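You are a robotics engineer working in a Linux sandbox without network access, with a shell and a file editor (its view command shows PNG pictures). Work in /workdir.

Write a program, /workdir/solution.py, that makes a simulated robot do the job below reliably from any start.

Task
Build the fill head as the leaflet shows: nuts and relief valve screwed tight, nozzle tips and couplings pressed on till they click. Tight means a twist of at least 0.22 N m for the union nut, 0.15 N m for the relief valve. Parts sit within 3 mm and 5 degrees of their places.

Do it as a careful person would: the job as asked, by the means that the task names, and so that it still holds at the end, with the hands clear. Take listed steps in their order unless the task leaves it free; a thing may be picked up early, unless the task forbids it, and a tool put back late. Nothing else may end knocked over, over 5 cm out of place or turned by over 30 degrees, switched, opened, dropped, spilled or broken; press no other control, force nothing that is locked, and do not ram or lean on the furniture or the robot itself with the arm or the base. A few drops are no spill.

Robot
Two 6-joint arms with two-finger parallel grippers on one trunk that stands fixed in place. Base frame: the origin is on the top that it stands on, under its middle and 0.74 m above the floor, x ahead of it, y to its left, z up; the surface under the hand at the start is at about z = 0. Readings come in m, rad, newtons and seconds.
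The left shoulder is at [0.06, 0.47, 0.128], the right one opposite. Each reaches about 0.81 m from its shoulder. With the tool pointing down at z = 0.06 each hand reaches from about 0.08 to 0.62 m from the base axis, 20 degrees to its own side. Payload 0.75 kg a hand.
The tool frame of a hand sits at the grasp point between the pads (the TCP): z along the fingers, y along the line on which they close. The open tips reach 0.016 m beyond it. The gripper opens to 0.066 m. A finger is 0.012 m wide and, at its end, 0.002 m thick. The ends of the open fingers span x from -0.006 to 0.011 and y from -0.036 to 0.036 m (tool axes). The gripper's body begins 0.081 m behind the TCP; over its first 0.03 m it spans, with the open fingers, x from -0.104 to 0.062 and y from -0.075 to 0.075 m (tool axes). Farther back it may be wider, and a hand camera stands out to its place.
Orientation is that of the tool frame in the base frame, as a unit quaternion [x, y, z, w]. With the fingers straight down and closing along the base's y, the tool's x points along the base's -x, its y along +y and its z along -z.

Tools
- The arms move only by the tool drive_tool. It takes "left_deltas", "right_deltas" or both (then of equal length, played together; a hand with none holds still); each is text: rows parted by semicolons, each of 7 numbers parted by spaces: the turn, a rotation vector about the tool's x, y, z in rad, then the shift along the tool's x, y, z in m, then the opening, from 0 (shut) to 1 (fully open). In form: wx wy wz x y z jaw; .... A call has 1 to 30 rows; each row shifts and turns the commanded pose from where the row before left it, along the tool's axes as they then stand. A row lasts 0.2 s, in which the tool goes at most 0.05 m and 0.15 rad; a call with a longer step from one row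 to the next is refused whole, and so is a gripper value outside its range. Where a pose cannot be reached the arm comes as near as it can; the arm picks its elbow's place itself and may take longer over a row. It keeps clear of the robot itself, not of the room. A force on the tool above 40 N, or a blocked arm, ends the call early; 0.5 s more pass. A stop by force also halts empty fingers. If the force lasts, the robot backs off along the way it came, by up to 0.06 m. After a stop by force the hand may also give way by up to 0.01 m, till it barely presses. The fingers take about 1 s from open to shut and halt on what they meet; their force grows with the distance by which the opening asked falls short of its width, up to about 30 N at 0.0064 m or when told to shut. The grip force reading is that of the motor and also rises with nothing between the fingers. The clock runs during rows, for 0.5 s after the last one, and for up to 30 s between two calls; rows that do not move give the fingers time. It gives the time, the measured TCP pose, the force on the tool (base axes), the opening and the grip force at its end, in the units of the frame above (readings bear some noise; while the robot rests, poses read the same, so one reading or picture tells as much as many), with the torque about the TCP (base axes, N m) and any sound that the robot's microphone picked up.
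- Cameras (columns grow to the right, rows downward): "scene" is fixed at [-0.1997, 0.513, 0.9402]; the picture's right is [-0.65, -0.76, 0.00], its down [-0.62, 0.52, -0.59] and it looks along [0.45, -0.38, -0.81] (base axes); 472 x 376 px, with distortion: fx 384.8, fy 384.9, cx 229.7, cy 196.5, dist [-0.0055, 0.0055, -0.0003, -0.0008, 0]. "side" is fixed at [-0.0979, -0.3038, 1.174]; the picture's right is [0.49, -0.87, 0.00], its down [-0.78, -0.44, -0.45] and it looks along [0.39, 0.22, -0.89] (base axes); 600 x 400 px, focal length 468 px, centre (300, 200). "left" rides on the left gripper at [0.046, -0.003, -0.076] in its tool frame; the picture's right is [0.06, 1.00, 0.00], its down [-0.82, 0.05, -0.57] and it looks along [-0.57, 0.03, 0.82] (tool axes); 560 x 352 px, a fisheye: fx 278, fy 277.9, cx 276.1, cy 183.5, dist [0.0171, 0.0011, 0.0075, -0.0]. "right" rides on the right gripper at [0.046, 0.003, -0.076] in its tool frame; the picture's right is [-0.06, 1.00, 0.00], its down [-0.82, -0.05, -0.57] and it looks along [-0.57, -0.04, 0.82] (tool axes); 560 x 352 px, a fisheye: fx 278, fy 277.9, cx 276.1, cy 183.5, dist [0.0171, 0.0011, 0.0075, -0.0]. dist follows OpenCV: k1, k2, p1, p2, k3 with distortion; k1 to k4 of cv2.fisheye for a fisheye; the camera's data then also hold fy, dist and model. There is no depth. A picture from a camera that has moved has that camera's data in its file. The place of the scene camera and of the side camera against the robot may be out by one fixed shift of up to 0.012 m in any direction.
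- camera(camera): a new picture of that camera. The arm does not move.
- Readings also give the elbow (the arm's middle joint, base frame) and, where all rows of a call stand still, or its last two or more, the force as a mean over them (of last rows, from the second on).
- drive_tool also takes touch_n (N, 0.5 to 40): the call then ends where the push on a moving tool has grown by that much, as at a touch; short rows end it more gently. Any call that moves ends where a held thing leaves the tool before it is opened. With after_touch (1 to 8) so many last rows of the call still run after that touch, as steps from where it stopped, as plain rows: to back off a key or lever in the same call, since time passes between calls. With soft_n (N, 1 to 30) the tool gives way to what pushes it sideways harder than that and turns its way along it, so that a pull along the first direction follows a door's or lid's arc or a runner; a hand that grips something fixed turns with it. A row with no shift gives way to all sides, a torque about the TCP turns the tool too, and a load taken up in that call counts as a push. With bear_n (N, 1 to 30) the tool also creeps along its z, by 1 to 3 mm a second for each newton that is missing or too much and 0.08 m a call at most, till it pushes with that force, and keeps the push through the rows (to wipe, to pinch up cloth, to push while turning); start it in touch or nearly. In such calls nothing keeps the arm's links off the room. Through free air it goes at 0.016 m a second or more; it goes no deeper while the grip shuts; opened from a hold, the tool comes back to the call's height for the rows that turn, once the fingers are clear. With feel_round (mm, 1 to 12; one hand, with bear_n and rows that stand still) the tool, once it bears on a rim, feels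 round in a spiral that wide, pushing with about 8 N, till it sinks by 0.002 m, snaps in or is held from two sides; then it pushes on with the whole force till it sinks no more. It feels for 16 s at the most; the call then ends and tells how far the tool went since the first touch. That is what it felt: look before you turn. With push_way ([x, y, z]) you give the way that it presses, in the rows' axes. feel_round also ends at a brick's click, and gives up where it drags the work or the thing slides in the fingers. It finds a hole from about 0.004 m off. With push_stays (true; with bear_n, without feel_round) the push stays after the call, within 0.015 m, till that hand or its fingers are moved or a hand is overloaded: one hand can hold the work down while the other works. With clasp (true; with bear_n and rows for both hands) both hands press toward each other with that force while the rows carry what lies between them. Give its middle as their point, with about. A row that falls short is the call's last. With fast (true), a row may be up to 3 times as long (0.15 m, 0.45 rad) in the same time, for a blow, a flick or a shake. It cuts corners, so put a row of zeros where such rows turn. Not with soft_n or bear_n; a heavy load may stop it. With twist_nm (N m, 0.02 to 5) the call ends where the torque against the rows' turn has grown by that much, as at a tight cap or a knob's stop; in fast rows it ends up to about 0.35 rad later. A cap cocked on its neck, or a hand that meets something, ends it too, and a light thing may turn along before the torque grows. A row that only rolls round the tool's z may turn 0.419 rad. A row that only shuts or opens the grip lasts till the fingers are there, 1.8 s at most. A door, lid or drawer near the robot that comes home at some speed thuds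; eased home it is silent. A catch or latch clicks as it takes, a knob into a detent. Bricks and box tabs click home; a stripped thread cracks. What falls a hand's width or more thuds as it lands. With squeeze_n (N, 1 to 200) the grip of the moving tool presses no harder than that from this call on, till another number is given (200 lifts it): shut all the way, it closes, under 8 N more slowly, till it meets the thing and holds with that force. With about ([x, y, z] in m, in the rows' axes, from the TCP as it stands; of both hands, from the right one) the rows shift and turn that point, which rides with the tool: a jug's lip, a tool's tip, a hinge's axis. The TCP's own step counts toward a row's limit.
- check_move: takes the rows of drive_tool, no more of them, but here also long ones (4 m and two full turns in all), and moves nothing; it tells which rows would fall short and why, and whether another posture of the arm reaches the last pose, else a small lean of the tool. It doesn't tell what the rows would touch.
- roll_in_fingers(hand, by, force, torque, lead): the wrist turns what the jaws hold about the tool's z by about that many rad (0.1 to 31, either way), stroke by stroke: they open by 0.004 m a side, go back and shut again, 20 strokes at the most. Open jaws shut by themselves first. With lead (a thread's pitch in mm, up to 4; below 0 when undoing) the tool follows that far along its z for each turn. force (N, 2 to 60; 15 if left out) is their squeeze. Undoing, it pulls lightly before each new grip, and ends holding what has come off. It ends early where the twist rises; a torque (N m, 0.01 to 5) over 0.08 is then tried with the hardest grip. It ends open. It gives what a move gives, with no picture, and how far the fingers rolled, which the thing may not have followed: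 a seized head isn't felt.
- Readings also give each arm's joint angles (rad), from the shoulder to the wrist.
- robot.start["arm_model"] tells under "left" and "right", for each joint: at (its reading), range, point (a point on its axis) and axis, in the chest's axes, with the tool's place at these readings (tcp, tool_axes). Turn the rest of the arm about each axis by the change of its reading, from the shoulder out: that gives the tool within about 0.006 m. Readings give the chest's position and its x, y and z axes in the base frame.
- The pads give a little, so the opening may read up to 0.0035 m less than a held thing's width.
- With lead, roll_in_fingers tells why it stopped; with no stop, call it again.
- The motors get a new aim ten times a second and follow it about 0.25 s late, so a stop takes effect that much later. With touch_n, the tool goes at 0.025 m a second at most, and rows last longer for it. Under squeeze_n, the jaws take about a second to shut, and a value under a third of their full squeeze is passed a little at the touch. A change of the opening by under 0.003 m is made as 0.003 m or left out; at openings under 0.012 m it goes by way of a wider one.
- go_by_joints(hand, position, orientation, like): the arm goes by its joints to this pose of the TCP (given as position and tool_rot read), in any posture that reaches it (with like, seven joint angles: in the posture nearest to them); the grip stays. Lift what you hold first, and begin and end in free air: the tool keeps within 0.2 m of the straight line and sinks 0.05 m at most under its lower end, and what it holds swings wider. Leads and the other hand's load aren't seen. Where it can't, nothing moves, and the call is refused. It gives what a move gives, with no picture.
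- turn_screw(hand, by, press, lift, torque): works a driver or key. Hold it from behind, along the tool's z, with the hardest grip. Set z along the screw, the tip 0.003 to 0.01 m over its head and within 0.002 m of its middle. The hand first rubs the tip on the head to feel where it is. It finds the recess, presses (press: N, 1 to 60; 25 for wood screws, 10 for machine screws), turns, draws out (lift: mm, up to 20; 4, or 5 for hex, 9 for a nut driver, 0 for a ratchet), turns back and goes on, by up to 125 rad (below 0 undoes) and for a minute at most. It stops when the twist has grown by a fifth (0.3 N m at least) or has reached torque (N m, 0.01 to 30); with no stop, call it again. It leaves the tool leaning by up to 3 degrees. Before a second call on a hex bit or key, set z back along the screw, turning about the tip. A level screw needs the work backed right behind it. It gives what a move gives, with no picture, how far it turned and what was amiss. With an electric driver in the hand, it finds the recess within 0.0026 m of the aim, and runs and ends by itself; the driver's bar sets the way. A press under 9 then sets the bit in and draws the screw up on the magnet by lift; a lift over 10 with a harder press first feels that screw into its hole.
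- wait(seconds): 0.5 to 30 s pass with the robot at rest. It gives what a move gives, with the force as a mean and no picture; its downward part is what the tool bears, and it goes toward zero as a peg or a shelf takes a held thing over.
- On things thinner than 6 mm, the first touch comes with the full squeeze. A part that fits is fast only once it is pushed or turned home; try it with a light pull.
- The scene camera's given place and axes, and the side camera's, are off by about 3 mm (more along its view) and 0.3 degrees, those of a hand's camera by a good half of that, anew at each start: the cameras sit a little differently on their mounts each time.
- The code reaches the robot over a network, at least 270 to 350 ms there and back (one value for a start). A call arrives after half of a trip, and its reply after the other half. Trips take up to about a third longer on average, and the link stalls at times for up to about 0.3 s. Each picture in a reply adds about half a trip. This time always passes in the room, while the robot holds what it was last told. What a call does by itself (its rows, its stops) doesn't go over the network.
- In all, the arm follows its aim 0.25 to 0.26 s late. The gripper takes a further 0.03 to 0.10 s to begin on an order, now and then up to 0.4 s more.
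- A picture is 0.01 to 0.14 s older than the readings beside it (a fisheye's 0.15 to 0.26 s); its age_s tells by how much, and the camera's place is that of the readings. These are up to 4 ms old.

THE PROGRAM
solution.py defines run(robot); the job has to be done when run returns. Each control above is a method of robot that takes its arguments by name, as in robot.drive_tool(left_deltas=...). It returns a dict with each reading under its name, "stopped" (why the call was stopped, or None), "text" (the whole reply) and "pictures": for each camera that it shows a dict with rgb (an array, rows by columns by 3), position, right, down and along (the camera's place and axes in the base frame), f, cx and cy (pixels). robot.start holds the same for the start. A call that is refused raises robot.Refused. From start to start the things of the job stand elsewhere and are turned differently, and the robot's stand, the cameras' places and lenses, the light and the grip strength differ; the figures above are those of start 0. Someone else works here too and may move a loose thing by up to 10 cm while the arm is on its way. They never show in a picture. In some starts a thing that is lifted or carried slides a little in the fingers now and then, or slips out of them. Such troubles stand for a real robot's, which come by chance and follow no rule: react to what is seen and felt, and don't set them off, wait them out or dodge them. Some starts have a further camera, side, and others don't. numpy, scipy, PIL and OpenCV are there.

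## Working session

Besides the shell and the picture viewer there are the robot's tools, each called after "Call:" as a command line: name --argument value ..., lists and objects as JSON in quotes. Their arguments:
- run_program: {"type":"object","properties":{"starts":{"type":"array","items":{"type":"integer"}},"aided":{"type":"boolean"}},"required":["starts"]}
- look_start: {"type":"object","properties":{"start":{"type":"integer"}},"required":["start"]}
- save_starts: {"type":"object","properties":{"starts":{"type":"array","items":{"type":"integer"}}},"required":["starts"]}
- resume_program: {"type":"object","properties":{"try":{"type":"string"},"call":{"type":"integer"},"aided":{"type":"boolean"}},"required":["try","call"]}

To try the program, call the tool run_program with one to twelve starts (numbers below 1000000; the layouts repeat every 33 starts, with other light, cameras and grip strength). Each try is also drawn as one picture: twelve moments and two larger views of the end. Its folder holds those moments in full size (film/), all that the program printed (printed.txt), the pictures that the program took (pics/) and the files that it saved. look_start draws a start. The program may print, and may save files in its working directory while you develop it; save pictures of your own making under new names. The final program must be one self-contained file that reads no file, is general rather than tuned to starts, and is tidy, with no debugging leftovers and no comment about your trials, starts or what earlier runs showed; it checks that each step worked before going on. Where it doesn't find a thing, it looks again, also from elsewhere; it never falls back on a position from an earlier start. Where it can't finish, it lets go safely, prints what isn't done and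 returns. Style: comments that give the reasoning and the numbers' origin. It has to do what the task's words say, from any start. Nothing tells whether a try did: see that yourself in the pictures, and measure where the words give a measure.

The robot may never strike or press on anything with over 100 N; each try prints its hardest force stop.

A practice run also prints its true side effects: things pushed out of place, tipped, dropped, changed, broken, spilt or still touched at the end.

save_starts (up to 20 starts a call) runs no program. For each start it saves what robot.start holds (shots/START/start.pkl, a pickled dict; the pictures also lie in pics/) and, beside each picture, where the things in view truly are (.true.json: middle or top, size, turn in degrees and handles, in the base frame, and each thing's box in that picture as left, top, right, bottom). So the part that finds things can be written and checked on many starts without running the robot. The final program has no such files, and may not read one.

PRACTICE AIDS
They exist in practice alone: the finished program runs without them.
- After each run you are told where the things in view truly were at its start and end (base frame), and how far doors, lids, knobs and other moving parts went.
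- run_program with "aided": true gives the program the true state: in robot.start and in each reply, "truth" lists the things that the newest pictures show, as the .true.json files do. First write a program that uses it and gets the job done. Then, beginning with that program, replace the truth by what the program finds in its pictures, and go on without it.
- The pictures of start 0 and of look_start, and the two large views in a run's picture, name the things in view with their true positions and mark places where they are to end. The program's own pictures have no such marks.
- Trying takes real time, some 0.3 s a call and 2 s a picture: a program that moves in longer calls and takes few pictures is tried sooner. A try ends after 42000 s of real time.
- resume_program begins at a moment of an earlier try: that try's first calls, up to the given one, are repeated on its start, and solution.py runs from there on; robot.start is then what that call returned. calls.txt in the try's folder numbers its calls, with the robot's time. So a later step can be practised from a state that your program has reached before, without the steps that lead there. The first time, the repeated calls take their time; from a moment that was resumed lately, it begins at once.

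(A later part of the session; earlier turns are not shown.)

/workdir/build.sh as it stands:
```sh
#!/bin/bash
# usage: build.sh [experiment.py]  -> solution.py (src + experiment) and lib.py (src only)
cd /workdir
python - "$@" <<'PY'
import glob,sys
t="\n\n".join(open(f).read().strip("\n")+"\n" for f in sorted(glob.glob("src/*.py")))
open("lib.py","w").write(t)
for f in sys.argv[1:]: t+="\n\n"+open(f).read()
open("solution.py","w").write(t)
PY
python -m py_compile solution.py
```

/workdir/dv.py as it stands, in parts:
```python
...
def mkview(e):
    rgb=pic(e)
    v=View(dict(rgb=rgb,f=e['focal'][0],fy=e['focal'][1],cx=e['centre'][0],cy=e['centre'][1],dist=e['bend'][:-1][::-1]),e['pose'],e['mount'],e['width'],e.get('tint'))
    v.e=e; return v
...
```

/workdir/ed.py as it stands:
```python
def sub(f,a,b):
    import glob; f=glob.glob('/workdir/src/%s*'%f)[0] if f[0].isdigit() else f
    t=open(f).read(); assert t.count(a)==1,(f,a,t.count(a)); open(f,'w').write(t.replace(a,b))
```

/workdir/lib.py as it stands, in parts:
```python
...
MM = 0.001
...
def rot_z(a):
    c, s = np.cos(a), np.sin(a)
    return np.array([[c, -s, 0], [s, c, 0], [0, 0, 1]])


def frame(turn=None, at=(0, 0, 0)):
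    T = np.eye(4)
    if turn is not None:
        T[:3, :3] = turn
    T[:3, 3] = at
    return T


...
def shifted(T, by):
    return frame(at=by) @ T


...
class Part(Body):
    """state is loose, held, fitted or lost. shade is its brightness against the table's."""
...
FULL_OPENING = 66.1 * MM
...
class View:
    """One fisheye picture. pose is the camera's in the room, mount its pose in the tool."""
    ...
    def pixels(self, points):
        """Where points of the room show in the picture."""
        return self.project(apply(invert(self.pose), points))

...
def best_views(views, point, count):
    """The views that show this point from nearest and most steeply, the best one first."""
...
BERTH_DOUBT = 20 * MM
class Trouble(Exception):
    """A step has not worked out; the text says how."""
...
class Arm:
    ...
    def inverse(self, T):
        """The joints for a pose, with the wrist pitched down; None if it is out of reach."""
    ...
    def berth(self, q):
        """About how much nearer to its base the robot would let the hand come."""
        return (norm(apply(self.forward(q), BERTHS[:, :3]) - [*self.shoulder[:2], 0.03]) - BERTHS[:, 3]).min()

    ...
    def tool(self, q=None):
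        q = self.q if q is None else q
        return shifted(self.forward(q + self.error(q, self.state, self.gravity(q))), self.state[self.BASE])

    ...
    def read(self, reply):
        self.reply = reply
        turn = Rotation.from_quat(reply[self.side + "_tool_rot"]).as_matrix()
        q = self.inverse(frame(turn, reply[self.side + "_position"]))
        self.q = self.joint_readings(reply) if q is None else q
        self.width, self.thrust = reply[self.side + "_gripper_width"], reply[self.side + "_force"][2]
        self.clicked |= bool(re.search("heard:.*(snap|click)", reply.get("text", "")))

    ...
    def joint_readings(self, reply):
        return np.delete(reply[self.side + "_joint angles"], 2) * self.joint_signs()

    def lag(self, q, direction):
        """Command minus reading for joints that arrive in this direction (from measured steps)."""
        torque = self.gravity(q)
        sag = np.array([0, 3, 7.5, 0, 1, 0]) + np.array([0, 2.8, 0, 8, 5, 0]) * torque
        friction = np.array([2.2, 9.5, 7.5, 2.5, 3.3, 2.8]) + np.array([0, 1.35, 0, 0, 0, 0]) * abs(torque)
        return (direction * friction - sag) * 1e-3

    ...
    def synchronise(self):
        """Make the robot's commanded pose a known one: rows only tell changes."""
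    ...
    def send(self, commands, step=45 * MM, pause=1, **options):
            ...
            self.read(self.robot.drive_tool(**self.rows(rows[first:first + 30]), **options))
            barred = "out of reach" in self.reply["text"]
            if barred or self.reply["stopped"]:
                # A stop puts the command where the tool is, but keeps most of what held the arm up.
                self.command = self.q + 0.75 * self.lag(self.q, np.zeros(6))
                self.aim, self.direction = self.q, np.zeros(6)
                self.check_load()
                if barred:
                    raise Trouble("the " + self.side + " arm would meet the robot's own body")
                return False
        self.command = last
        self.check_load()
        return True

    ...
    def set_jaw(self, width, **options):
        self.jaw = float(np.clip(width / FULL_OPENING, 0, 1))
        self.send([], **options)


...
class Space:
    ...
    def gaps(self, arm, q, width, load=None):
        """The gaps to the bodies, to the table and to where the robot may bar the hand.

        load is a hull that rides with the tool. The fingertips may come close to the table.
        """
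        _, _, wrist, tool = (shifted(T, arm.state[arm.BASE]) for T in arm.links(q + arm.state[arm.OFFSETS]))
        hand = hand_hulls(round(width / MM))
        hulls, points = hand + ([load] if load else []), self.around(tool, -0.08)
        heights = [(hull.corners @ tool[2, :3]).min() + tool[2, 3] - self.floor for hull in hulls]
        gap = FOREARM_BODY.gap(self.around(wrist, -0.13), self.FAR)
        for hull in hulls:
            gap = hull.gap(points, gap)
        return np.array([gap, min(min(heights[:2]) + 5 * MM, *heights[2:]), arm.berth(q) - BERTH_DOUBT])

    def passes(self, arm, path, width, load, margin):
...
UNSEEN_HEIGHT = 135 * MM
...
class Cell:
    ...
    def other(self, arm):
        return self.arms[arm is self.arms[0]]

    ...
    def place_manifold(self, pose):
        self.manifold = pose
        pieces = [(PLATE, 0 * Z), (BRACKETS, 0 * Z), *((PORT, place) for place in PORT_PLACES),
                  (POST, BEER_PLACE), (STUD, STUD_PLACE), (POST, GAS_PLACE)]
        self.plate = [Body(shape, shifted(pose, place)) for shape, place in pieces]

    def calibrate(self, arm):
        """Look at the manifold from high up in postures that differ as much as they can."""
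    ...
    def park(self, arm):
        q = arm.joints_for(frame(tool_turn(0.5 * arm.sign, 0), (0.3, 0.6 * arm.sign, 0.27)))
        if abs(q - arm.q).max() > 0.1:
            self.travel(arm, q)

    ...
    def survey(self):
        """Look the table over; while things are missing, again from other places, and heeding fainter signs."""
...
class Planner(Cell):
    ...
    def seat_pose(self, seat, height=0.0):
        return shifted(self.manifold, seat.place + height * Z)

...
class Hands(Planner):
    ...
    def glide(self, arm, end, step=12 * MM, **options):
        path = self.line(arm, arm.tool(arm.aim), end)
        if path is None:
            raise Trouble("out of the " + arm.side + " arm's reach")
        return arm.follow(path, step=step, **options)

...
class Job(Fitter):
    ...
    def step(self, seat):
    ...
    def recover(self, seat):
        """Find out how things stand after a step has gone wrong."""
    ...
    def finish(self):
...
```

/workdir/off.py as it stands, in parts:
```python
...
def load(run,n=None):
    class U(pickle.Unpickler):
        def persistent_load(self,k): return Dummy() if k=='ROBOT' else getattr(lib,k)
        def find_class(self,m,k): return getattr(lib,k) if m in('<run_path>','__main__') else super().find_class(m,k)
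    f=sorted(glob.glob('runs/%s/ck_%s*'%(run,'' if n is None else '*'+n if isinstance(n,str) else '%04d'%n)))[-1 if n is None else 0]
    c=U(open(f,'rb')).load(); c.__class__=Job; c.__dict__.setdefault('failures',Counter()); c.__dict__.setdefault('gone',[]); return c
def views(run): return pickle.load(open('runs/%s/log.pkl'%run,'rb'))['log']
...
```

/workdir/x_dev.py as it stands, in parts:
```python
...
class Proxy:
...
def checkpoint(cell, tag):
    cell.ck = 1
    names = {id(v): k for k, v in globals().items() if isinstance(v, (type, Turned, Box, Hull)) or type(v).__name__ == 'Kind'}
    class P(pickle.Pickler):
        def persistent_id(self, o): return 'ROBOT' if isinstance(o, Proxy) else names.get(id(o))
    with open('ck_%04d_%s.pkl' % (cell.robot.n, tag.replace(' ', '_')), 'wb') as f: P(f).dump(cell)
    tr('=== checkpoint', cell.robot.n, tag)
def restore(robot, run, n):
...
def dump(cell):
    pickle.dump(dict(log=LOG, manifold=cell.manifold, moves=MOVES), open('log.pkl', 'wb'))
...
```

```bash
cd /workdir && cat > e31.py <<'EOF'
from ed import sub
sub('45', '''        return np.array([gap, min(min(heights[:2]) + 5 * MM, *heights[2:]), arm.berth(q) - BERTH_DOUBT])
''', '''        # With its wrist over the waist's axis the arm can't follow a path, so that axis counts as a body.
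        gap = min(gap, (wrist[:3, 3] - arm.shoulder) @ rot_z(q[0])[:, 0] - 70 * MM)
        return np.array([gap, min(min(heights[:2]) + 5 * MM, *heights[2:]), arm.berth(q) - BERTH_DOUBT])
''')
sub('40', '''        q = self.inverse(frame(turn, reply[self.side + "_position"]))
        self.q = self.joint_readings(reply) if q is None else q
''', '''        # The tool's pose is read more finely than the joints, but doesn't tell the arm's posture.
        q, coarse = self.inverse(frame(turn, reply[self.side + "_position"])), self.joint_readings(reply)
        self.q = q if q is not None and abs(q - coarse).max() < 0.2 else coarse
''')
sub('40', '''raise Trouble("the " + self.side + " arm would meet the robot's own body")''',
          '''raise Trouble("the robot doesn't let the " + self.side + " arm go there")''')
EOF
python e31.py && cat > x_e.py <<'EOF'
def run(robot):
    job = restore(Proxy(robot), '066_start95', 177)
    for arm in job.arms: arm.read(robot.start)
    arm = job.arms[0]; arm.command = arm.q + 0.75 * arm.lag(arm.q, np.zeros(6)); arm.aim = arm.q
    try:
        for seat in job.seats[18:]:
            for attempt in range(4):
                try:
                    job.recover(seat); job.step(seat); break
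                except Trouble as e: print(seat.name, e)
        job.finish()
    finally: dump(job)
EOF
./build.sh x_dev.py x_e.py && python t81.py 2>&1 | tail -11 | cut -c1-150; rm -rf runs/066_start95/pics
```

```text
readings [-0.76 -0.64  1.07  0.07  1.79  0.13] model [ 2.39 -0.62  1.08 -3.02  2.68  0.24] radial -0.00716367491741815 above None
goal [-1.49  0.7   1.07  0.03  1.39 -0.2 ]
0 2 least radial 0.278 [array([-0.87, -0.14,  1.21, -0.06,  1.91,  0.57])]
1 3 least radial 0.250 [array([ 0.5 , -0.22,  1.25,  0.04,  2.15,  0.08]), array([-0.83,  0.23,  0.84,  0.1 ,  2.17, -1.04])]
2 2 least radial 0.278 [array([-0.72, -0.05,  1.09,  0.32,  1.65,  0.73])]
3 3 least radial 0.278 [array([ 0.5 , -0.23,  1.51,  0.03,  1.9 ,  0.08]), array([-0.63, -0.05,  1.23,  0.01,  2.14,  0.39])]
4 2 least radial 0.278 [array([-0.98,  0.2 ,  0.69, -0.07,  2.15, -0.87])]
5 3 least radial 0.278 [array([ 0.5 , -0.23,  1.51,  0.03,  1.9 ,  0.08]), array([-0.73, -0.11,  1.16,  0.16,  2.06,  0.  ])]
6 3 least radial 0.250 [array([ 0.5 , -0.22,  1.25,  0.04,  2.15,  0.08]), array([-0.74,  0.2 ,  1.02, -0.45,  1.51,  0.16])]
7 3 least radial 0.250 [array([ 0.5 , -0.22,  1.25,  0.04,  2.15,  0.08]), array([-0.51,  0.13,  0.57, -0.11,  1.82, -0.54])]
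99943 [0.01 0.11 0.11 0.11 0.11 0.12 0.12 0.12 0.12 0.12 0.12 0.12] [0.12 0.15 0.21 0.28]
```

Call:
resume_program --try "066_start95" --call 1640

```text
start 95: the program ran to its end; ended at 3633 s after 118 calls; force stops 1, the hardest at 40 N; side effects: none; picture: runs/067_start95/film.png
truly, at the start (base frame, m): fill tube middle [0.282, 0.266, 0.066], turned -54.0 degrees; can bell middle [0.216, -0.367, 0.015], turned -123.0 degrees; fill tube middle [0.308, 0.23, 0.066], turned -54.0 degrees; can bell middle [0.434, -0.108, 0.015], turned 124.0 degrees; fill tube middle [0.335, 0.193, 0.066], turned -54.0 degrees; can bell middle [0.468, -0.259, 0.015], turned -143.0 degrees; fill tube middle [0.362, 0.157, 0.066], turned -54.0 degrees; can bell middle [0.235, -0.579, 0.015], turned 157.0 degrees; union nut middle [0.452, 0.186, 0.009], turned -33.0 degrees; nozzle tip middle [0.378, -0.339, 0.009], turned 0.0 degrees; union nut middle [0.394, 0.356, 0.009], turned 7.0 degrees; nozzle tip middle [0.239, -0.288, 0.009], turned -26.0 degrees; union nut middle [0.212, 0.06, 0.009], turned 141.0 degrees; nozzle tip middle [0.295, -0.381, 0.009], turned 67.0 degrees; union nut middle [0.188, 0.255, 0.009], turned -30.0 degrees; nozzle tip middle [0.497, -0.479, 0.009], turned -75.0 degrees
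truly, at the end (base frame, m): fill tube middle [0.332, 0.025, 0.102], turned -69.0 degrees; can bell middle [0.332, -0.045, 0.081], turned -91.0 degrees; fill tube middle [0.332, -0.045, 0.102], turned -159.0 degrees; can bell middle [0.332, -0.185, 0.081], turned 122.0 degrees; fill tube middle [0.332, -0.115, 0.102], turned 47.0 degrees; can bell middle [0.332, -0.116, 0.081], turned -128.0 degrees; fill tube middle [0.332, -0.185, 0.102], turned -86.0 degrees; can bell middle [0.332, 0.025, 0.081], turned -109.0 degrees; union nut middle [0.332, -0.115, 0.057], turned -170.0 degrees; nozzle tip middle [0.332, -0.045, 0.16], turned -126.0 degrees; union nut middle [0.332, 0.025, 0.057], turned 80.0 degrees; nozzle tip middle [0.332, -0.185, 0.16], turned 68.0 degrees; union nut middle [0.332, -0.185, 0.057], turned 116.0 degrees; nozzle tip middle [0.331, -0.115, 0.16], turned -22.0 degrees; union nut middle [0.332, -0.045, 0.057], turned -153.0 degrees; nozzle tip middle [0.332, 0.025, 0.16], turned 98.0 degrees
```

```bash
cd /workdir && grep -E "TROUBLE|WAY|GAUGE|PUSH|DONE|STOCK|heard|^  17[89]|^  180" runs/067_start95/trace.txt | cut -c1-170; cat runs/067_start95/printed.txt
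```

```text
  178 3389s l [303 593 273] off [ 3.3 -7.3  2.7] w34.8 g0 F [0 0 4] Mz -0.04 stops so far: 2, the hardest at 40 N
  179 3396s l [240 200 226] off [-0.5  0.3 -3.9] w65.5 g0 F [-1  2  0] Mz 0.05 stops so far: 2, the hardest at 40 N
STOCK 252 3554s cpu 11 mem 266 views 0..35 missing [] rack 1 leaflet 2
WAY black coupling on BEER [ 99. -58.  24.] l0(0.6+2.4)
  286 3615s l [278 -14  72] off [-0.1 -0.2 -0.7] w23.3 g32 F [-2  2 20] Mz 0.00 heard: snap stops so far: 2, the hardest at 40 N
PUSH clicked True
GAUGE black coupling on BEER [ 0.3 -1.1  1.3] ax [-0.9  0. ]
DONE black coupling on BEER 293 3625s cpu 14 mem 266
```

```bash
cd /workdir && rm -rf runs/067_start95/pics; cp -r src src_067; cat > x_fresh.py <<'EOF'
def fresh(robot, start, at, done):
    proxy = Proxy(robot); now = robot.start
    proxy.start = pickle.load(open('/workdir/shots/%d/start.pkl' % start, 'rb'))
    job = Job(proxy)
    for arm in job.arms:
        arm.read(now); arm.jaw = arm.jaw_sent = min(arm.width / FULL_OPENING, 1)
    for arm in job.arms:
        arm.synchronise()
        T = arm.tool()
        if T[2, 3] < 0.22:
            job.glide(arm, shifted(T, (0.24 - T[2, 3]) * Z))
        arm.set_jaw(FULL_OPENING)
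    job.place_manifold(frame(at=at))
    for seat in job.seats[:done]:
        seat.part = Part(seat.kind, job.seat_pose(seat), 'fitted'); seat.done = True; job.parts.append(seat.part)
    for arm in job.arms[::-1]:
        job.floor = 0.18
        job.park(job.other(arm)); job.calibrate(arm)
    job.floor = UNSEEN_HEIGHT
    return job
EOF
cat > x_e.py <<'EOF'
def run(robot):
    job = fresh(robot, 95, (0.310, -0.080, 0), 17)
    try:
        job.survey(); checkpoint(job, 'ready')
        for seat in job.seats[17:]:
            for attempt in range(4):
                try:
                    if attempt: job.recover(seat)
                    job.step(seat); break
                except Trouble as e: print(seat.name, e)
            else: break
        job.finish()
    finally: dump(job)
EOF
./build.sh x_dev.py x_fresh.py x_e.py
```

```text
(no output)
```

Call:
resume_program --try "063_start95" --call 1469

```text
start 95: the program ran to its end; ended at 4977 s after 801 calls; force stops 0; side effects: none; picture: runs/068_start95/film.png
truly, at the start (base frame, m): fill tube middle [0.282, 0.266, 0.066], turned -54.0 degrees; can bell middle [0.216, -0.367, 0.015], turned -123.0 degrees; fill tube middle [0.308, 0.23, 0.066], turned -54.0 degrees; can bell middle [0.434, -0.108, 0.015], turned 124.0 degrees; fill tube middle [0.335, 0.193, 0.066], turned -54.0 degrees; can bell middle [0.468, -0.259, 0.015], turned -143.0 degrees; fill tube middle [0.362, 0.157, 0.066], turned -54.0 degrees; can bell middle [0.235, -0.579, 0.015], turned 157.0 degrees; union nut middle [0.452, 0.186, 0.009], turned -33.0 degrees; nozzle tip middle [0.378, -0.339, 0.009], turned 0.0 degrees; union nut middle [0.394, 0.356, 0.009], turned 7.0 degrees; nozzle tip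 middle [0.239, -0.288, 0.009], turned -26.0 degrees; union nut middle [0.212, 0.06, 0.009], turned 141.0 degrees; nozzle tip middle [0.295, -0.381, 0.009], turned 67.0 degrees; union nut middle [0.188, 0.255, 0.009], turned -30.0 degrees; nozzle tip middle [0.497, -0.479, 0.009], turned -75.0 degrees
truly, at the end (base frame, m): fill tube middle [0.332, 0.025, 0.102], turned -69.0 degrees; can bell middle [0.332, -0.045, 0.081], turned -91.0 degrees; fill tube middle [0.332, -0.045, 0.102], turned -159.0 degrees; can bell middle [0.332, -0.185, 0.081], turned 122.0 degrees; fill tube middle [0.332, -0.115, 0.102], turned 47.0 degrees; can bell middle [0.332, -0.116, 0.081], turned -128.0 degrees; fill tube middle [0.332, -0.185, 0.102], turned -86.0 degrees; can bell middle [0.332, 0.025, 0.081], turned -109.0 degrees; union nut middle [0.332, -0.115, 0.057], turned -170.0 degrees; nozzle tip middle [0.332, -0.045, 0.16], turned -126.0 degrees; union nut middle [0.332, 0.025, 0.057], turned 80.0 degrees; nozzle tip middle [0.332, -0.185, 0.16], turned 68.0 degrees; union nut middle [0.332, -0.185, 0.057], turned 116.0 degrees; nozzle tip middle [0.331, -0.115, 0.16], turned -22.0 degrees; union nut middle [0.332, -0.045, 0.057], turned -153.0 degrees; nozzle tip middle [0.332, 0.025, 0.16], turned 98.0 degrees
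grey coupling on GAS the fingers didn't close on the coupling
grey coupling on GAS the fingers didn't close on the coupling
grey coupling on GAS the coupling is not where it was
grey coupling on GAS there is no coupling that a hand can bring
```

```bash
cd /workdir && grep -E "TROUBLE|WAY|GAUGE|PUSH|DONE|STOCK|heard|   part|checkpoint" runs/068_start95/trace.txt | cut -c1-170; grep -B12 "TROUBLE the fingers" runs/068_start95/trace.txt | cut -c1-150 | sed 's/stops so far.*//'
```

```text
STOCK 109 3274s cpu 27 mem 266 views 14..48 missing ['coupling'] rack 1 leaflet 2
   part coupling [ 208. -220.   12.] tilt 95 shade 0.52
STOCK 183 3460s cpu 55 mem 372 views 14..84 missing [] rack 1 leaflet 2
   part coupling [ 209. -220.   11.] tilt 95 shade 0.52
   part coupling [ 275. -185.   67.] tilt 1 shade 1.08
=== checkpoint 183 ready
WAY grey coupling on GAS [ 275. -185.   67.] r-25(2.7+2.1)
TROUBLE the fingers didn't close on the coupling < take bring step run <module>
=== checkpoint 190 trouble
STOCK 267 3666s cpu 79 mem 372 views 86..121 missing ['coupling'] rack 1 leaflet 2
   part coupling [ 208. -220.   11.] tilt 95 shade 0.52
STOCK 341 3850s cpu 103 mem 372 views 86..157 missing [] rack 1 leaflet 2
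   part coupling [ 208. -220.   11.] tilt 95 shade 0.52
   part coupling [ 273. -184.   67.] tilt 0 shade 1.15
WAY grey coupling on GAS [ 273. -184.   67.] r12(2.9+2.1)
TROUBLE the fingers didn't close on the coupling < take bring step run <module>
=== checkpoint 349 trouble
STOCK 427 4063s cpu 125 mem 372 views 159..194 missing ['coupling'] rack 1 leaflet 2
   part coupling [ 208. -220.   11.] tilt 95 shade 0.52
STOCK 501 4242s cpu 148 mem 372 views 159..230 missing ['coupling'] rack 1 leaflet 2
   part coupling [ 209. -220.   11.] tilt 95 shade 0.52
STOCK 575 4426s cpu 173 mem 471 views 159..266 missing [] rack 1 leaflet 2
   part coupling [ 209. -220.   11.] tilt 95 shade 0.52
   part coupling [ 273. -185.   67.] tilt 0 shade 1.07
WAY grey coupling on GAS [ 273. -185.   67.] r-12(2.3+2.6)
TROUBLE the coupling is not where it was < sight_loose take bring step run
=== checkpoint 577 trouble
STOCK 653 4619s cpu 193 mem 471 views 268..303 missing ['coupling'] rack 1 leaflet 2
   part coupling [ 208. -220.   11.] tilt 95 shade 0.52
STOCK 727 4796s cpu 216 mem 471 views 268..339 missing ['coupling'] rack 1 leaflet 2
   part coupling [ 208. -220.   11.] tilt 96 shade 0.52
STOCK 801 4977s cpu 241 mem 472 views 268..375 missing ['coupling'] rack 1 leaflet 2
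   part coupling [ 208. -220.   11.] tilt 96 shade 0.52
TROUBLE there is no coupling that a hand can bring < next_leg bring step run <module>
    v85 fit_of n0 sh0.00 q0.00 d [0. 0. 0.] ax [0. 0. 0.]
    v85 fit_of n0 sh0.00 q0.00 d [0. 0. 0.] ax [0. 0. 0.]
    v85 fit_of n0 sh0.00 q0.00 d [0. 0. 0.] ax [0. 0. 0.]
    v85 fit_of n0 sh0.00 q0.00 d [0. 0. 0.] ax [0. 0. 0.]
    v85 fit_of n0 sh0.00 q0.19 d [ 0.8 -0.6 -0. ] ax [-1.  -0.6  0. ]
    v85 fit_of n3 sh0.21 q0.30 d [-1.1 -1.9 -0. ] ax [ 0.8  1.5 -0. ]
    v85 fit_of n18 sh0.75 q0.66 d [-3.9 -1.5 -0.1] ax [-0.2  0.2 -0. ]
  186 3488s r [ 273 -181   69] off [1.1 0.1 1. ] w35.2 g0 F [0 2 4] Mz -0.13 
  187 3489s r [ 273 -182   70] off [ 1.6 -1.   2. ] w35.2 g0 F [1 1 5] Mz -0.10 
  188 3491s r [ 272 -182   69] off [ 0.1 -0.8  0.5] w35.2 g0 F [1 1 5] Mz -0.14 
  189 3492s r [ 271 -182   65] off [-0.4 -0.7  0.3] w35.2 g0 F [2 2 4] Mz -0.10 
  190 3494s r [ 270 -181   64] off [-1.3  0.1 -0.5] w0.0 g26 F [ 1 -1  2] Mz 0.07 
TROUBLE the fingers didn't close on the coupling < take bring step run <module>
--
    v158 fit_of n12 sh0.67 q0.61 d [ 5.8  0.3 -0. ] ax [ 0.1 -3.3  0. ]
    v158 fit_of n9 sh0.82 q0.77 d [3.5 2.9 0. ] ax [ 0.2 -0.4 -0.1]
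    v158 fit_of n0 sh0.00 q0.00 d [0. 0. 0.] ax [0. 0. 0.]
    v158 fit_of n0 sh0.00 q0.00 d [0. 0. 0.] ax [0. 0. 0.]
    v158 fit_of n8 sh0.89 q0.59 d [6.  1.3 0.1] ax [-11.5  -5.   -0.2]
    v158 fit_of n2 sh0.12 q0.19 d [ 2.5 -1.1 -0. ] ax [-0.5 -0.9 -0. ]
    v158 fit_of n9 sh0.75 q0.67 d [-1.   0.5 -0. ] ax [-0.  0. -0.]
  345 3880s r [ 272 -184   67] off [1.5 1.6 0.4] w35.2 g0 F [1 1 4] Mz -0.02 
  346 3882s r [ 272 -186   68] off [ 1.1 -0.7  1.1] w35.2 g0 F [1 3 4] Mz -0.04 
  347 3883s r [ 270 -186   66] off [-0.4 -0.3 -0.4] w35.2 g0 F [0 0 2] Mz -0.03 
  348 3884s r [ 270 -186   63] off [-0.3 -0.3  0.5] w35.2 g0 F [0 2 4] Mz 0.00 
  349 3886s r [ 270 -186   62] off [-0.6 -0.5 -0.6] w0.0 g26 F [0 0 3] Mz 0.01 
TROUBLE the fingers didn't close on the coupling < take bring step run <module>
```

```bash
cd /workdir; sed -n 60,230p src/35_plan.py; grep -n "def resting" -A22 src/25_things.py
```

```text
        table = np.median(self.rgb[binary_dilation(blob, iterations=12) & self.seen & ~self.taken], 0)
        colour = np.median(self.rgb[binary_erosion(blob)], 0)
        red, _, blue = np.log((colour + 8) / (colour[1] + 8)) - np.log((table + 8) / (table[1] + 8)) - [0.23, 0, 0.13]
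        return "blue" if blue - red > 0.45 else "grey" if red - blue < 0.45 else "brass" if red < -0.55 * blue else "orange"

    def apart(self, blob):
        """Whether bare table is seen round most of a blob."""
        ring = binary_dilation(np.pad(blob, 4), iterations=4) & ~binary_dilation(np.pad(blob, 4))
        return np.pad(self.seen & ~self.taken, 4)[ring].mean() > 0.4

    def guesses(self, blob, kind):
        """The resting poses of this kind of part, with how well each one's outline matches the blob."""
        points = self.points[blob][:, :2]
        centre = points.mean(0)
        cells = tuple(np.clip(np.round((points - centre) / self.STEP).astype(int) + 40, 0, 80).T)
        for rest, yaw in kind.attitudes(24):
            template, offset = silhouette(kind, rest, yaw)
            shared = template[cells].sum()
            yield shared / (template.sum() + len(points) - shared), kind.resting(rest, yaw, centre - offset)


@lru_cache(None)
def silhouette(kind, rest, yaw):
    """A part from above in the plan's cells, centred, and its centre's offset from the part's middle."""
    def draw(middle):
        fine = np.zeros((324, 324), np.float32)
        for piece in Body(kind, kind.resting(rest, yaw, middle)).pieces():
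            cv2.fillConvexPoly(fine, cv2.convexHull(np.int32(np.round(piece[:, 1::-1] * 4 / Plan.STEP + 161.5))), 1)
        return fine
    offset = (np.argwhere(draw(np.zeros(2))).mean(0) - 161.5) * Plan.STEP / 4
    return cv2.resize(draw(-offset), (81, 81), interpolation=cv2.INTER_AREA), offset


def best_views(views, point, count):
    """The views that show this point from nearest and most steeply, the best one first."""
    def worth(view):
        sight = view.pose[:3, 3] - point
        ring = circle_edge(point, 20 * MM, ANY, 8)[:, :3]
        return view.shows(view.pixels(ring)).mean() ** 3 * unit(sight)[2] ** 2 / norm(sight)
    return sorted(views, key=worth, reverse=True)[:count]


def clarity(body, views, others, shift=2.5 * MM):
    """How clearly, from 0 to 1, the views show a body about where it is thought to be. They also correct its pose."""
    middle, covariance, found, expected = body.middle(), body.doubt(shift), 0, 0
    near = [other for other in others if other is not body and other.distance(middle[None])[0] < 0.12]
    for view in best_views(views, middle, 5):
        # Away from the manifold, a picture's own pose is out by a millimetre or so.
        fit = Fit(view, invert(view.pose) @ body.pose, covariance + spread(*[3e-3] * 3, *[1 * MM] * 3),
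                  unhidden(body.edges, body.pose, near))
        found, expected = found + fit.quality * fit.count, expected + fit.count
        if fit.matched >= 10 and fit.share > 0.5:
            twist, covariance = fit.correct(covariance)
            body.pose = body.pose @ from_twist(twist)
    return found / (expected + 20)


def shade_of(part, views):
    """A part's brightness against the rest of the picture, which is mostly table."""
    axis = apply(part.pose, np.linspace(0.1, 0.6, 6)[:, None] * part.shape.length * Z)
    return np.median([sample(view.rgb, view.pixels(axis)).mean(1) / np.median(view.rgb[view.free > 0].mean(1))
                      for view in best_views(views, part.middle(), 5)])


def identify(plan, blob, kinds, views, others):
    """The parts of these kinds, in resting poses, that a blob may be; each with its clarity."""
    hue = plan.hue(blob)
    guesses = sorted(((match, kind, pose) for kind in kinds if kind.hue == hue for match, pose in plan.guesses(blob, kind)),
                     key=lambda guess: -guess[0])
    parts, matches = [], []
    for match, kind, pose in guesses:
        if match < max(0.4, guesses[0][0] - 0.15) or len(parts) == 5:
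            break
        if not any(kind is other.shape and pose[:3, 2] @ other.pose[:3, 2] > 0.92 for other in parts):
            parts.append(Part(kind, pose))
            matches.append(match)
    # A black part's edges are faint on the dark table, but its blob tells: a true one matches by 0.8, a shadow by 0.5.
    return [(clarity(part, views, others) + 0.6 * max(match - 0.6, 0), part) for match, part in zip(matches, parts)]


@lru_cache(None)
def sketches(kind, lying):
    """48 of a part's edge samples, counted from its middle, for eyes in its x-z plane every 15 degrees from its axis."""
    middle = kind.length / 2 * Z
    found = [kind.sketch(middle + 0.3 * rot_y(angle) @ Z, lying) for angle in np.linspace(0.02, np.pi - 0.02, 13)]
    return np.float32([moved_edges(frame(at=-middle), edges[np.linspace(0, len(edges) - 1, 48).astype(int)]) for edges in found])


Lead = namedtuple("Lead", "score part rest draws")


class Rummage:
    """The search for a part that has fallen against or onto other things, so that it has no blob of its own.

    Thousands of poses in which it could rest are judged by their edges; the best are varied and judged again.
    """

    def __init__(self, plan, views, known, flat):
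        self.plan, self.views, self.known, self.flat = plan, views, known, flat
        self.relief, self.rng = plan.relief(known), np.random.default_rng(0)
        self.remains = [self.unexplained(view) for view in views]
        labels, _ = label(binary_erosion(plan.taken & ~binary_dilation(self.relief > 0, iterations=3)))
        # What is larger than a heap of parts, or runs out of the plan, is the floor beyond the table.
        small = np.bincount(labels.ravel()) * plan.STEP ** 2 < 0.006
        small[np.r_[labels[1], labels[-2], labels[:, 1], labels[:, -2]]] = False
        spots = binary_dilation(small[labels], iterations=5) | binary_dilation(plan.relief(flat) > 0, iterations=12)
        spots = plan.points[spots & (self.relief < 0.1)]
        tiles = np.floor(spots[:, :2] / 0.08)
        self.tiles = [spots[(tiles == tile).all(1)] for tile in np.unique(tiles, axis=0)]

    def unexplained(self, view):
        """The view, less the pixels that show a known thing or the outline of one of the flat ones."""
        mask = view.cover([piece for body in self.known if body not in self.flat for piece in body.pieces()])
        for body in self.flat:
            mask |= cv2.morphologyEx(view.cover(body.pieces()), cv2.MORPH_GRADIENT, np.ones((3, 3), np.uint8))
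        rest = copy(view)
        rest.free = view.without(view.free, mask, 3)
        return rest

    def settle(self, kind, rest, draws, steps):
        """The middles and axes of parts, drawn as (x, y, yaw), that have sunk as low as the relief lets them."""
        tipping = 7 * kind.length * np.linspace(-1, 1, steps) if np.sin(rest) > 0.1 else np.zeros(1)
        sine, cosine = np.sin(rest + tipping)[:, None], np.cos(rest + tipping)[:, None]
        radius, height = (kind.rings - [0, kind.length / 2]).T
        way = np.c_[np.cos(draws[:, 2]), np.sin(draws[:, 2])]
        cells = self.plan.cells(draws[:, None, None, :2] + way[:, None, None] * (height * sine + radius * cosine)[..., None])
        levels = (self.relief[cells[..., 0], cells[..., 1]] - height * cosine + radius * sine).max(2)
        lowest = levels.argmin(1)
        return np.c_[draws[:, :2], levels.min(1)], np.c_[way * sine[lowest], cosine[lowest]]

    @staticmethod
    def glance(view, edges, middles, axes, blur):
        """How strongly a blurred picture shows the edges of each of these poses."""
        sight = unit(view.pose[:3, 3] - middles)
        across = unit(np.cross(axes, sight))
        turns = np.float32(np.stack([np.cross(across, axes), across, axes], 1))
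        edges = edges[np.round(np.arccos((sight * axes).sum(1).clip(-1, 1)) * 12 / np.pi).astype(int)]
        inner, outer = (view.pixels((edges[..., :3] + side * blur * MM * edges[..., 6:9]) @ turns + middles[:, None])
                        for side in (-1, 1))
        image = cv2.GaussianBlur(view.rgb, (0, 0), 0.7 * blur)
        step = Fit.strength(sample(image, inner) - sample(image, outer), edges[..., 9:])
        return np.where(view.shows(outer), np.tanh(step / 20), 0.15).mean(1)

    def improve(self, kind, rest, draws, place, blurs):
        """Judge poses by the best views of a place, and vary the better ones, once for each blur."""
        views, edges = best_views(self.remains, place, 3), sketches(kind, bool(np.sin(rest) > 0.1))
        for blur in blurs:
            middles, axes = self.settle(kind, rest, draws, int(45 / blur) | 1)
            score = np.mean([self.glance(view, edges, middles, axes, blur) for view in views], 0)
            best = np.argsort(-score)[:20]
            draws = np.repeat(draws[best], 30, 0) + self.rng.normal(0, blur * MM, (600, 3)) * [0.7, 0.7, 1.5 / kind.length]
            # A long part's flanks fit wherever it is along them, and either way round.
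            draws[1::2, :2] += np.repeat(axes[best, :2], 15, 0) * self.rng.normal(0, 0.04 * blur * kind.length, (300, 1))
            draws[::3, 2] += np.pi
        middle, axis = middles[best[0]], axes[best[0]]
        return Lead(score[best[0]], Part(kind, along(axis, middle - axis * kind.length / 2)), rest, draws)

    def find(self, kind):
        """The likeliest parts of this kind, each with its clarity."""
        leads = []
        for spots, rest in product(self.tiles, kind.rests):
            count = 100 + len(spots) * (1 + int(50 * kind.length) * (np.sin(rest) > 0.1))
            draws = np.c_[self.rng.choice(spots, count)[:, :2], self.rng.uniform(-np.pi, np.pi, count)]
            leads.append(self.improve(kind, rest, draws, spots.mean(0), (3, 2)))
        leads = [self.improve(kind, lead.rest, lead.draws, lead.part.middle(), (3, 2, 1.3, 1))
                 for lead in sorted(leads, key=lambda lead: -lead.score)[:16]]
        # The best of so many poses looks fair by chance, so it has to be clearer than a part with a blob of its own.
        return [((lead.score + clarity(lead.part, self.views, self.known)) / 2 - 0.1, lead.part)
                for lead in sorted(leads, key=lambda lead: -lead.score)[:8]]


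45:    def resting(self, rest, yaw, middle):
46-        """Its pose on the table, with the middle of its axis over this point."""
47-        turn = rot_z(yaw) @ rot_y(rest)
48-        radius, height = self.profile.T
49-        lowest = (height * np.cos(rest) - radius * np.sin(rest)).min()
50-        return frame(turn, np.r_[middle[:2] - turn[:2, 2] * self.length / 2, -lowest])
51-
52-    def marks(self, eye, lying):
53-        return [section.outline(eye) for section in self.sections] + self.rims
54-
55-    def edges(self, eye, lying=False):
56-        found = np.vstack(self.marks(eye, lying))
57-        return found[~self.blocks(eye, found[:, :3] + unit(eye - found[:, :3]) * 0.6 * MM, -0.1 * MM)]
58-
59-    def sketch(self, eye, lying):
60-        """The edges by which to seek it in a blurred picture."""
61-        return self.edges(eye, lying)
62-
63-
64-class Knurled(Kind):
65-    """Bare steel shines where it faces up; its upright faces mirror the table and can't be told from it."""
66-
67-    def marks(self, eye, lying):
--
198:def resting_spread(pose, middle, shift, yaw, height=0.5 * MM, lean=0.01):
199-    """The spread of a thing's pose on the table, for twists in its own axes."""
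200-    carry = carry_over(invert(pose) @ frame(at=middle))
201-    return carry @ spread(lean, lean, yaw, shift, shift, height) @ carry.T
202-
203-
204-class Rack(Body):
205-    def __init__(self, pose):
206-        super().__init__(RACK, pose)
207-
208-    def middle(self):
209-        return self.pose[:3, 3]
210-
211-    def edges(self, eye):
212-        return block_edges(RACK, eye)
213-
214-    def doubt(self, shift):
215-        return resting_spread(self.pose, self.middle(), shift, 0.03)
216-
217-
218-class Part(Body):
219-    """state is loose, held, fitted or lost. shade is its brightness against the table's."""
220-
```

```bash
cd /workdir && cat > t82.py <<'EOF'
import os,glob,pickle,sys
os.makedirs('/tmp/w',exist_ok=True)
exec(open('lib.py').read())
d=pickle.load(open('runs/068_start95/log.pkl','rb')); L=d['log']
def view(i):
    e=L[i]; v=View.__new__(View)
    return e
print(open('t58.py').read()[:1500])
EOF
python t82.py 2>/dev/null; cat off.py | head -40; sed -n 1,75p src/30_camera.py
```

```text
from t27 import *
run='050_start54'; L=views(run)
for k in map(int,sys.argv[1:]):
    c=load(run,586); a,b=stocks(run)[k]
    c.parts=[p for p in c.parts if p.state!='lost' and p is not c.seats[4].part]; c.seats[4].part=None
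    V=[mkview(L[i]) for i in range(a,b+1)]; known=c.bodies(c.leaflet); plan=Plan(V,known); t=time.time()
    found=Rummage(plan,V,c.bodies(),c.plate[:2]+c.rack).find(TUBE)
    tube=Part(TUBE,c.seat_pose(c.seats[4]))
    print(k,len(V),'%.0fs'%(time.time()-t),'port %.2f'%clarity(tube,V,known,1*MM),*['%.2f %s az%.0f'%(v,ps(p)[4:],np.degrees(heading(p.pose[:3,2]))) for v,p in sorted(found,key=lambda e:-e[0])[:4]],flush=True)

# offline: restore a checkpoint without a robot
from dv import *
import lib,glob
class Dummy: n=0
ASKS=[]
def _allows(self,path): ASKS.append(1); return min(map(self.berth,path))>0.004
Arm.allows=_allows
def load(run,n=None):
    class U(pickle.Unpickler):
        def persistent_load(self,k): return Dummy() if k=='ROBOT' else getattr(lib,k)
        def find_class(self,m,k): return getattr(lib,k) if m in('<run_path>','__main__') else super().find_class(m,k)
    f=sorted(glob.glob('runs/%s/ck_%s*'%(run,'' if n is None else '*'+n if isinstance(n,str) else '%04d'%n)))[-1 if n is None else 0]
    c=U(open(f,'rb')).load(); c.__class__=Job; c.__dict__.setdefault('failures',Counter()); c.__dict__.setdefault('gone',[]); return c
def views(run): return pickle.load(open('runs/%s/log.pkl'%run,'rb'))['log']
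def lean_of(h): return '%d' % round(np.degrees(h.style.lean)) + ('/%d/%.1f' % (np.degrees(h.style.skew), h.style.share) if h.style.share else '')
def sh(c,st):
    t=time.time(); o=[]
    for arm in c.arms:
        o.append(arm.side[0]+': '+' '.join('%s(%.1f,az%d)'%(lean_of(h),h.cost,np.degrees(heading(h.tool[:3,2]+1e-3*-h.tool[:3,0]))) for l in sorted(STYLES) if (h:=st.hold(arm,l))))
    print('   ',*o,'%.1fs'%(time.time()-t))
def ws(way): return 'NONE' if not way else ' > '.join('%s%s(%.1f+%.1f)%s'%(l.take.arm.side[0],lean_of(l.take),l.take.cost,l.give.cost,'' if l is way[-1] else '@'+(l.goal.seat.name[-1] if l.goal.seat else '%.2f,%.2f'%tuple(l.goal.pose[:2,3]))) for l in way)
def dry(c,show=lambda w:True):
    for seat in c.seats:
        if seat.done: continue
        t=time.time(); cand=c.candidates(seat); note=''
        if not cand: print('  ',seat.name,'no candidate'); continue
        for k in range(3):
            p,w=next(((p,w) for p in cand if (w:=c.way(p,seat))),(cand[0],None))
            if w: break
            try: b,leg=c.next_leg(seat)
            except Trouble: break
            note+=' CLEAR %s %s %s;'%(b.shape.name,np.round(b.middle()*1e3),ws([leg])); b.pose=leg.goal.pose
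        if not w or note or show(w): print('  ',seat.name,note,np.round(p.middle()*1e3),ws(w),'%.1fs'%(time.time()-t))
        p.pose,p.state,seat.part=c.seat_pose(seat),'fitted',p
# --------------------------------------------------------------------------
# Hand camera pictures, and fitting a model's edges to them.
# --------------------------------------------------------------------------

# Corners of the finger on the tool's +y side, y counted from the pad at the tip.
FINGER = MM * np.array([[-1.5, 0, 15.7], [8.7, 0, 15.7], [-24.4, 6.2, -48.6], [17.7, 22.4, -30.3],
                        [-1.5, 2, 15.7], [8.7, 2, 15.7], [-19, 23, -30], [17.7, 4.5, -30.3],
                        [-27, 28, -49], [29, 28, -48], [29, 6.2, -48], [-19, 30, -73], [-19, 7, -73],
                        [20, 30, -73], [20, 7, -73]])
FULL_OPENING = 66.1 * MM


def finger_corners(width, side):
    return (FINGER + width / 2 * Y) * [1, side, 1]


def finger_edges(width):
    """The edges near the fingers' ends that the hand camera sees against the room."""
    found = []
    for side in (1, -1):
        far_tip, near_tip, inner, outer = finger_corners(width, side)[:4]
        found += [line_edge(far_tip, (far_tip + inner) / 2, -side * Y, DARK, 2 * MM),
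                  line_edge(far_tip, near_tip, -side * Y, DARK, 1.5 * MM),
                  line_edge(near_tip, 0.3 * near_tip + 0.7 * outer, Z, DARK, 2.5 * MM)]
    return np.vstack(found)


def picture_pose(picture):
    u, _, v = np.linalg.svd(np.array([picture["right"], picture["down"], picture["along"]], float).T)
    return frame(u @ v, picture["position"])


def sample(image, uv):
    flat = uv.astype(np.float32).reshape(len(uv), -1, 2)
    values = cv2.remap(image, flat, None, cv2.INTER_LINEAR, borderMode=cv2.BORDER_REPLICATE)
    return values.reshape(uv.shape[:-1] + image.shape[2:])


class View:
    """One fisheye picture. pose is the camera's in the room, mount its pose in the tool."""

    def __init__(self, picture, pose, mount, width, table_tint):
        self.rgb = picture["rgb"].astype(np.float32)
        self.focal = np.array([picture["f"], picture.get("fy", picture["f"])])
        self.centre = np.array([picture["cx"], picture["cy"]])
        self.bend = np.r_[np.asarray(picture["dist"])[::-1], 1.0]
        self.pose, self.mount, self.table_tint = pose, mount, table_tint
        rows, columns = self.rgb.shape[:2]
        # The lens leaves the corners black, and an edge needs some pixels on both sides.
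        self.lit = np.zeros((rows, columns), np.uint8)
        self.lit[4:-4, 4:-4] = 1
        v, u = np.mgrid[:rows, :columns]
        self.lit[np.hypot(u - columns / 2, v - rows / 2) > 0.53 * columns] = 0
        self.free = self.without(self.lit, self.cover([apply(pose @ invert(mount), finger_corners(width, side))
                                                       for side in (1, -1)]))

    def cover(self, pieces):
        """The pixels that these convex bodies, each given by corners in the room, cover."""
        mask = np.zeros_like(self.lit)
        for corners in pieces:
            if len(corners) < 20:       # the lens bends long edges
                s = np.linspace(0, 0.5, 5)[:, None, None, None]
                corners = (corners[:, None] * s + corners * (1 - s)).reshape(-1, 3)
            cv2.fillConvexPoly(mask, cv2.convexHull(np.round(8 * self.pixels(corners)).astype(np.int32)), 1, shift=3)
        return mask

    @staticmethod
    def without(mask, covered, margin=2):
        return mask > cv2.dilate(covered, np.ones((2 * margin + 1,) * 2, np.uint8))

    def tint(self):
        """How much greener than red, and than blue, each pixel is, whatever its brightness."""
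        level = np.log(cv2.GaussianBlur(self.rgb, (0, 0), 0.7) + 8)
        return level[..., 1:2] - level[..., ::2]
```

```bash
cd /workdir && cat t27.py dv.py | head -60; cat > t82.py <<'EOF'
from t27 import *
run='068_start95'; L=views(run); c=load(run,183)
V=[mkview(L[i]) for i in range(14,85)]
pt=np.array([0.285,-0.18,0.05]); B=best_views(V,pt,7); ims=[]
for v in B+[mkview(L[i]) for i in (85,158,267)][:1]:
    u,w=v.pixels(pt[None])[0].astype(int); im=cv2.copyMakeBorder(v.rgb.astype(np.uint8),60,60,60,60,0)[w:w+120,u:u+120]
    ims.append(cv2.resize(im,(360,360),interpolation=cv2.INTER_CUBIC)[...,::-1])
cv2.imwrite('v/m.png',np.vstack([np.hstack(ims[:4]),np.hstack(ims[4:8])]))
EOF
python t82.py 2>&1 | tail -3
```

```text
# first-stage stock on recorded surveys: clarities of accepted and rejected
from off import *
import re
def stocks(run): return [tuple(map(int,re.search(r'views (\d+)\.\.(\d+)',l).groups())) for l in open('runs/%s/trace.txt'%run) if l.startswith('STOCK')]
def tilt(p): return np.degrees(np.arccos(p.pose[2,2].clip(-1,1)))
def ps(p): return '%s(%d,%d,%d t%d)'%(p.shape.name.split()[-1],*(p.middle()*1e3),tilt(p))
if __name__=='__main__':
  for run in sys.argv[1:]:
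    c=load(run,'survey'); ref=c.parts; c.parts=[]; c.rack=[]; L=views(run); a,b=stocks(run)[0]
    V=[mkview(L[i]) for i in range(a,b+1)]; rec=[]; _c=lib.clarity
    def cl(body,*a,**k): v=_c(body,*a,**k); rec.append((v,body)); return v
    lib.clarity=cl; _i=lib.identify
    def idn(*a):
        r=_i(*a); rec[-len(r) or len(rec):]=r; return r
    lib.identify=idn; t=time.time(); c.take_stock(V,.44); lib.clarity=_c; lib.identify=_i
    val={id(b):v for v,b in rec}; out=[]
    for k in KINDS: out.append(k.name.split()[-1]+' '+'/'.join('%.2f'%v for v in sorted(val[id(p)] for p in c.parts if p.shape is k)[:2]))
    bad=[ps(p) for p in c.parts if not any(q.shape is p.shape and norm(q.middle()-p.middle())<.004 and q.pose[:3,2]@p.pose[:3,2]>.98 for q in ref)]
    def wrong(p): return isinstance(p,Part) and not any(q.shape is p.shape and norm(q.middle()-p.middle())<.012 and q.pose[:3,2]@p.pose[:3,2]>.8 for q in ref)
    def margin(v,p): return min([val[id(q)]-v for q in c.parts if norm(q.middle()-p.middle())<.02],default=9)
    w=[(v,p) for v,p in rec if wrong(p)]
    print(run,'%.0fs'%(time.time()-t),'rack %.2f'%val[id(c.rack[0])],*out,'sh',*['%.2f'%p.shade for p in c.parts if p.shape is COUPLING],'miss',[k.name for k in c.missing()],bad,'| margin',*['%.2f %s'%(margin(v,p),ps(p)) for v,p in sorted(w,key=lambda e:margin(*e))[:1]],'| stray',*['%.2f %s'%(v,ps(p)) for v,p in sorted(w,key=lambda e:-e[0]) if margin(v,p)==9][:1],flush=True)
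from lib import *
import pickle,util,time,sys
KINDS = TUBE, NUT, BELL, TIP, VALVE, COUPLING
np.set_printoptions(linewidth=200,suppress=True,precision=2)
def pic(e): return cv2.imdecode(e['png'],1) if 'png' in e else cv2.imread(e['file'])
def mkview(e):
    rgb=pic(e)
    v=View(dict(rgb=rgb,f=e['focal'][0],fy=e['focal'][1],cx=e['centre'][0],cy=e['centre'][1],dist=e['bend'][:-1][::-1]),e['pose'],e['mount'],e['width'],e.get('tint'))
    v.e=e; return v
def dots(im,uv,c,r=0,k=1):
    for p in uv:
        p=(int(round((p[0]+.5)*k-.5)),int(round((p[1]+.5)*k-.5))); cv2.circle(im,p,r,c,-1)
    return im
def rect(v,o,ex,ey,xr,yr,k=6,ticks=True):
    """picture resampled on the plane o+x*ex+y*ey (mm ranges), k px/mm, y up"""
    x,y=np.meshgrid(np.arange(xr[0],xr[1],1/k),np.arange(yr[1],yr[0],-1/k))
    uv=v.pixels(o+(x[...,None]*ex+y[...,None]*ey)*1e-3).astype(np.float32)
    im=np.clip(cv2.remap(v.rgb,uv,None,cv2.INTER_CUBIC),0,255).astype(np.uint8)
    if ticks:
        for a in range(-200,200,5):
            for b in range(-200,200,5):
                u,w=int((a-xr[0])*k),int((yr[1]-b)*k)
                if 0<=u<im.shape[1]-1 and 0<=w<im.shape[0]-1: im[w:w+2,u:u+2]=(255,0,255) if a%10 or b%10 else (255,255,0) if a and b else (255,0,0)
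    return im
```

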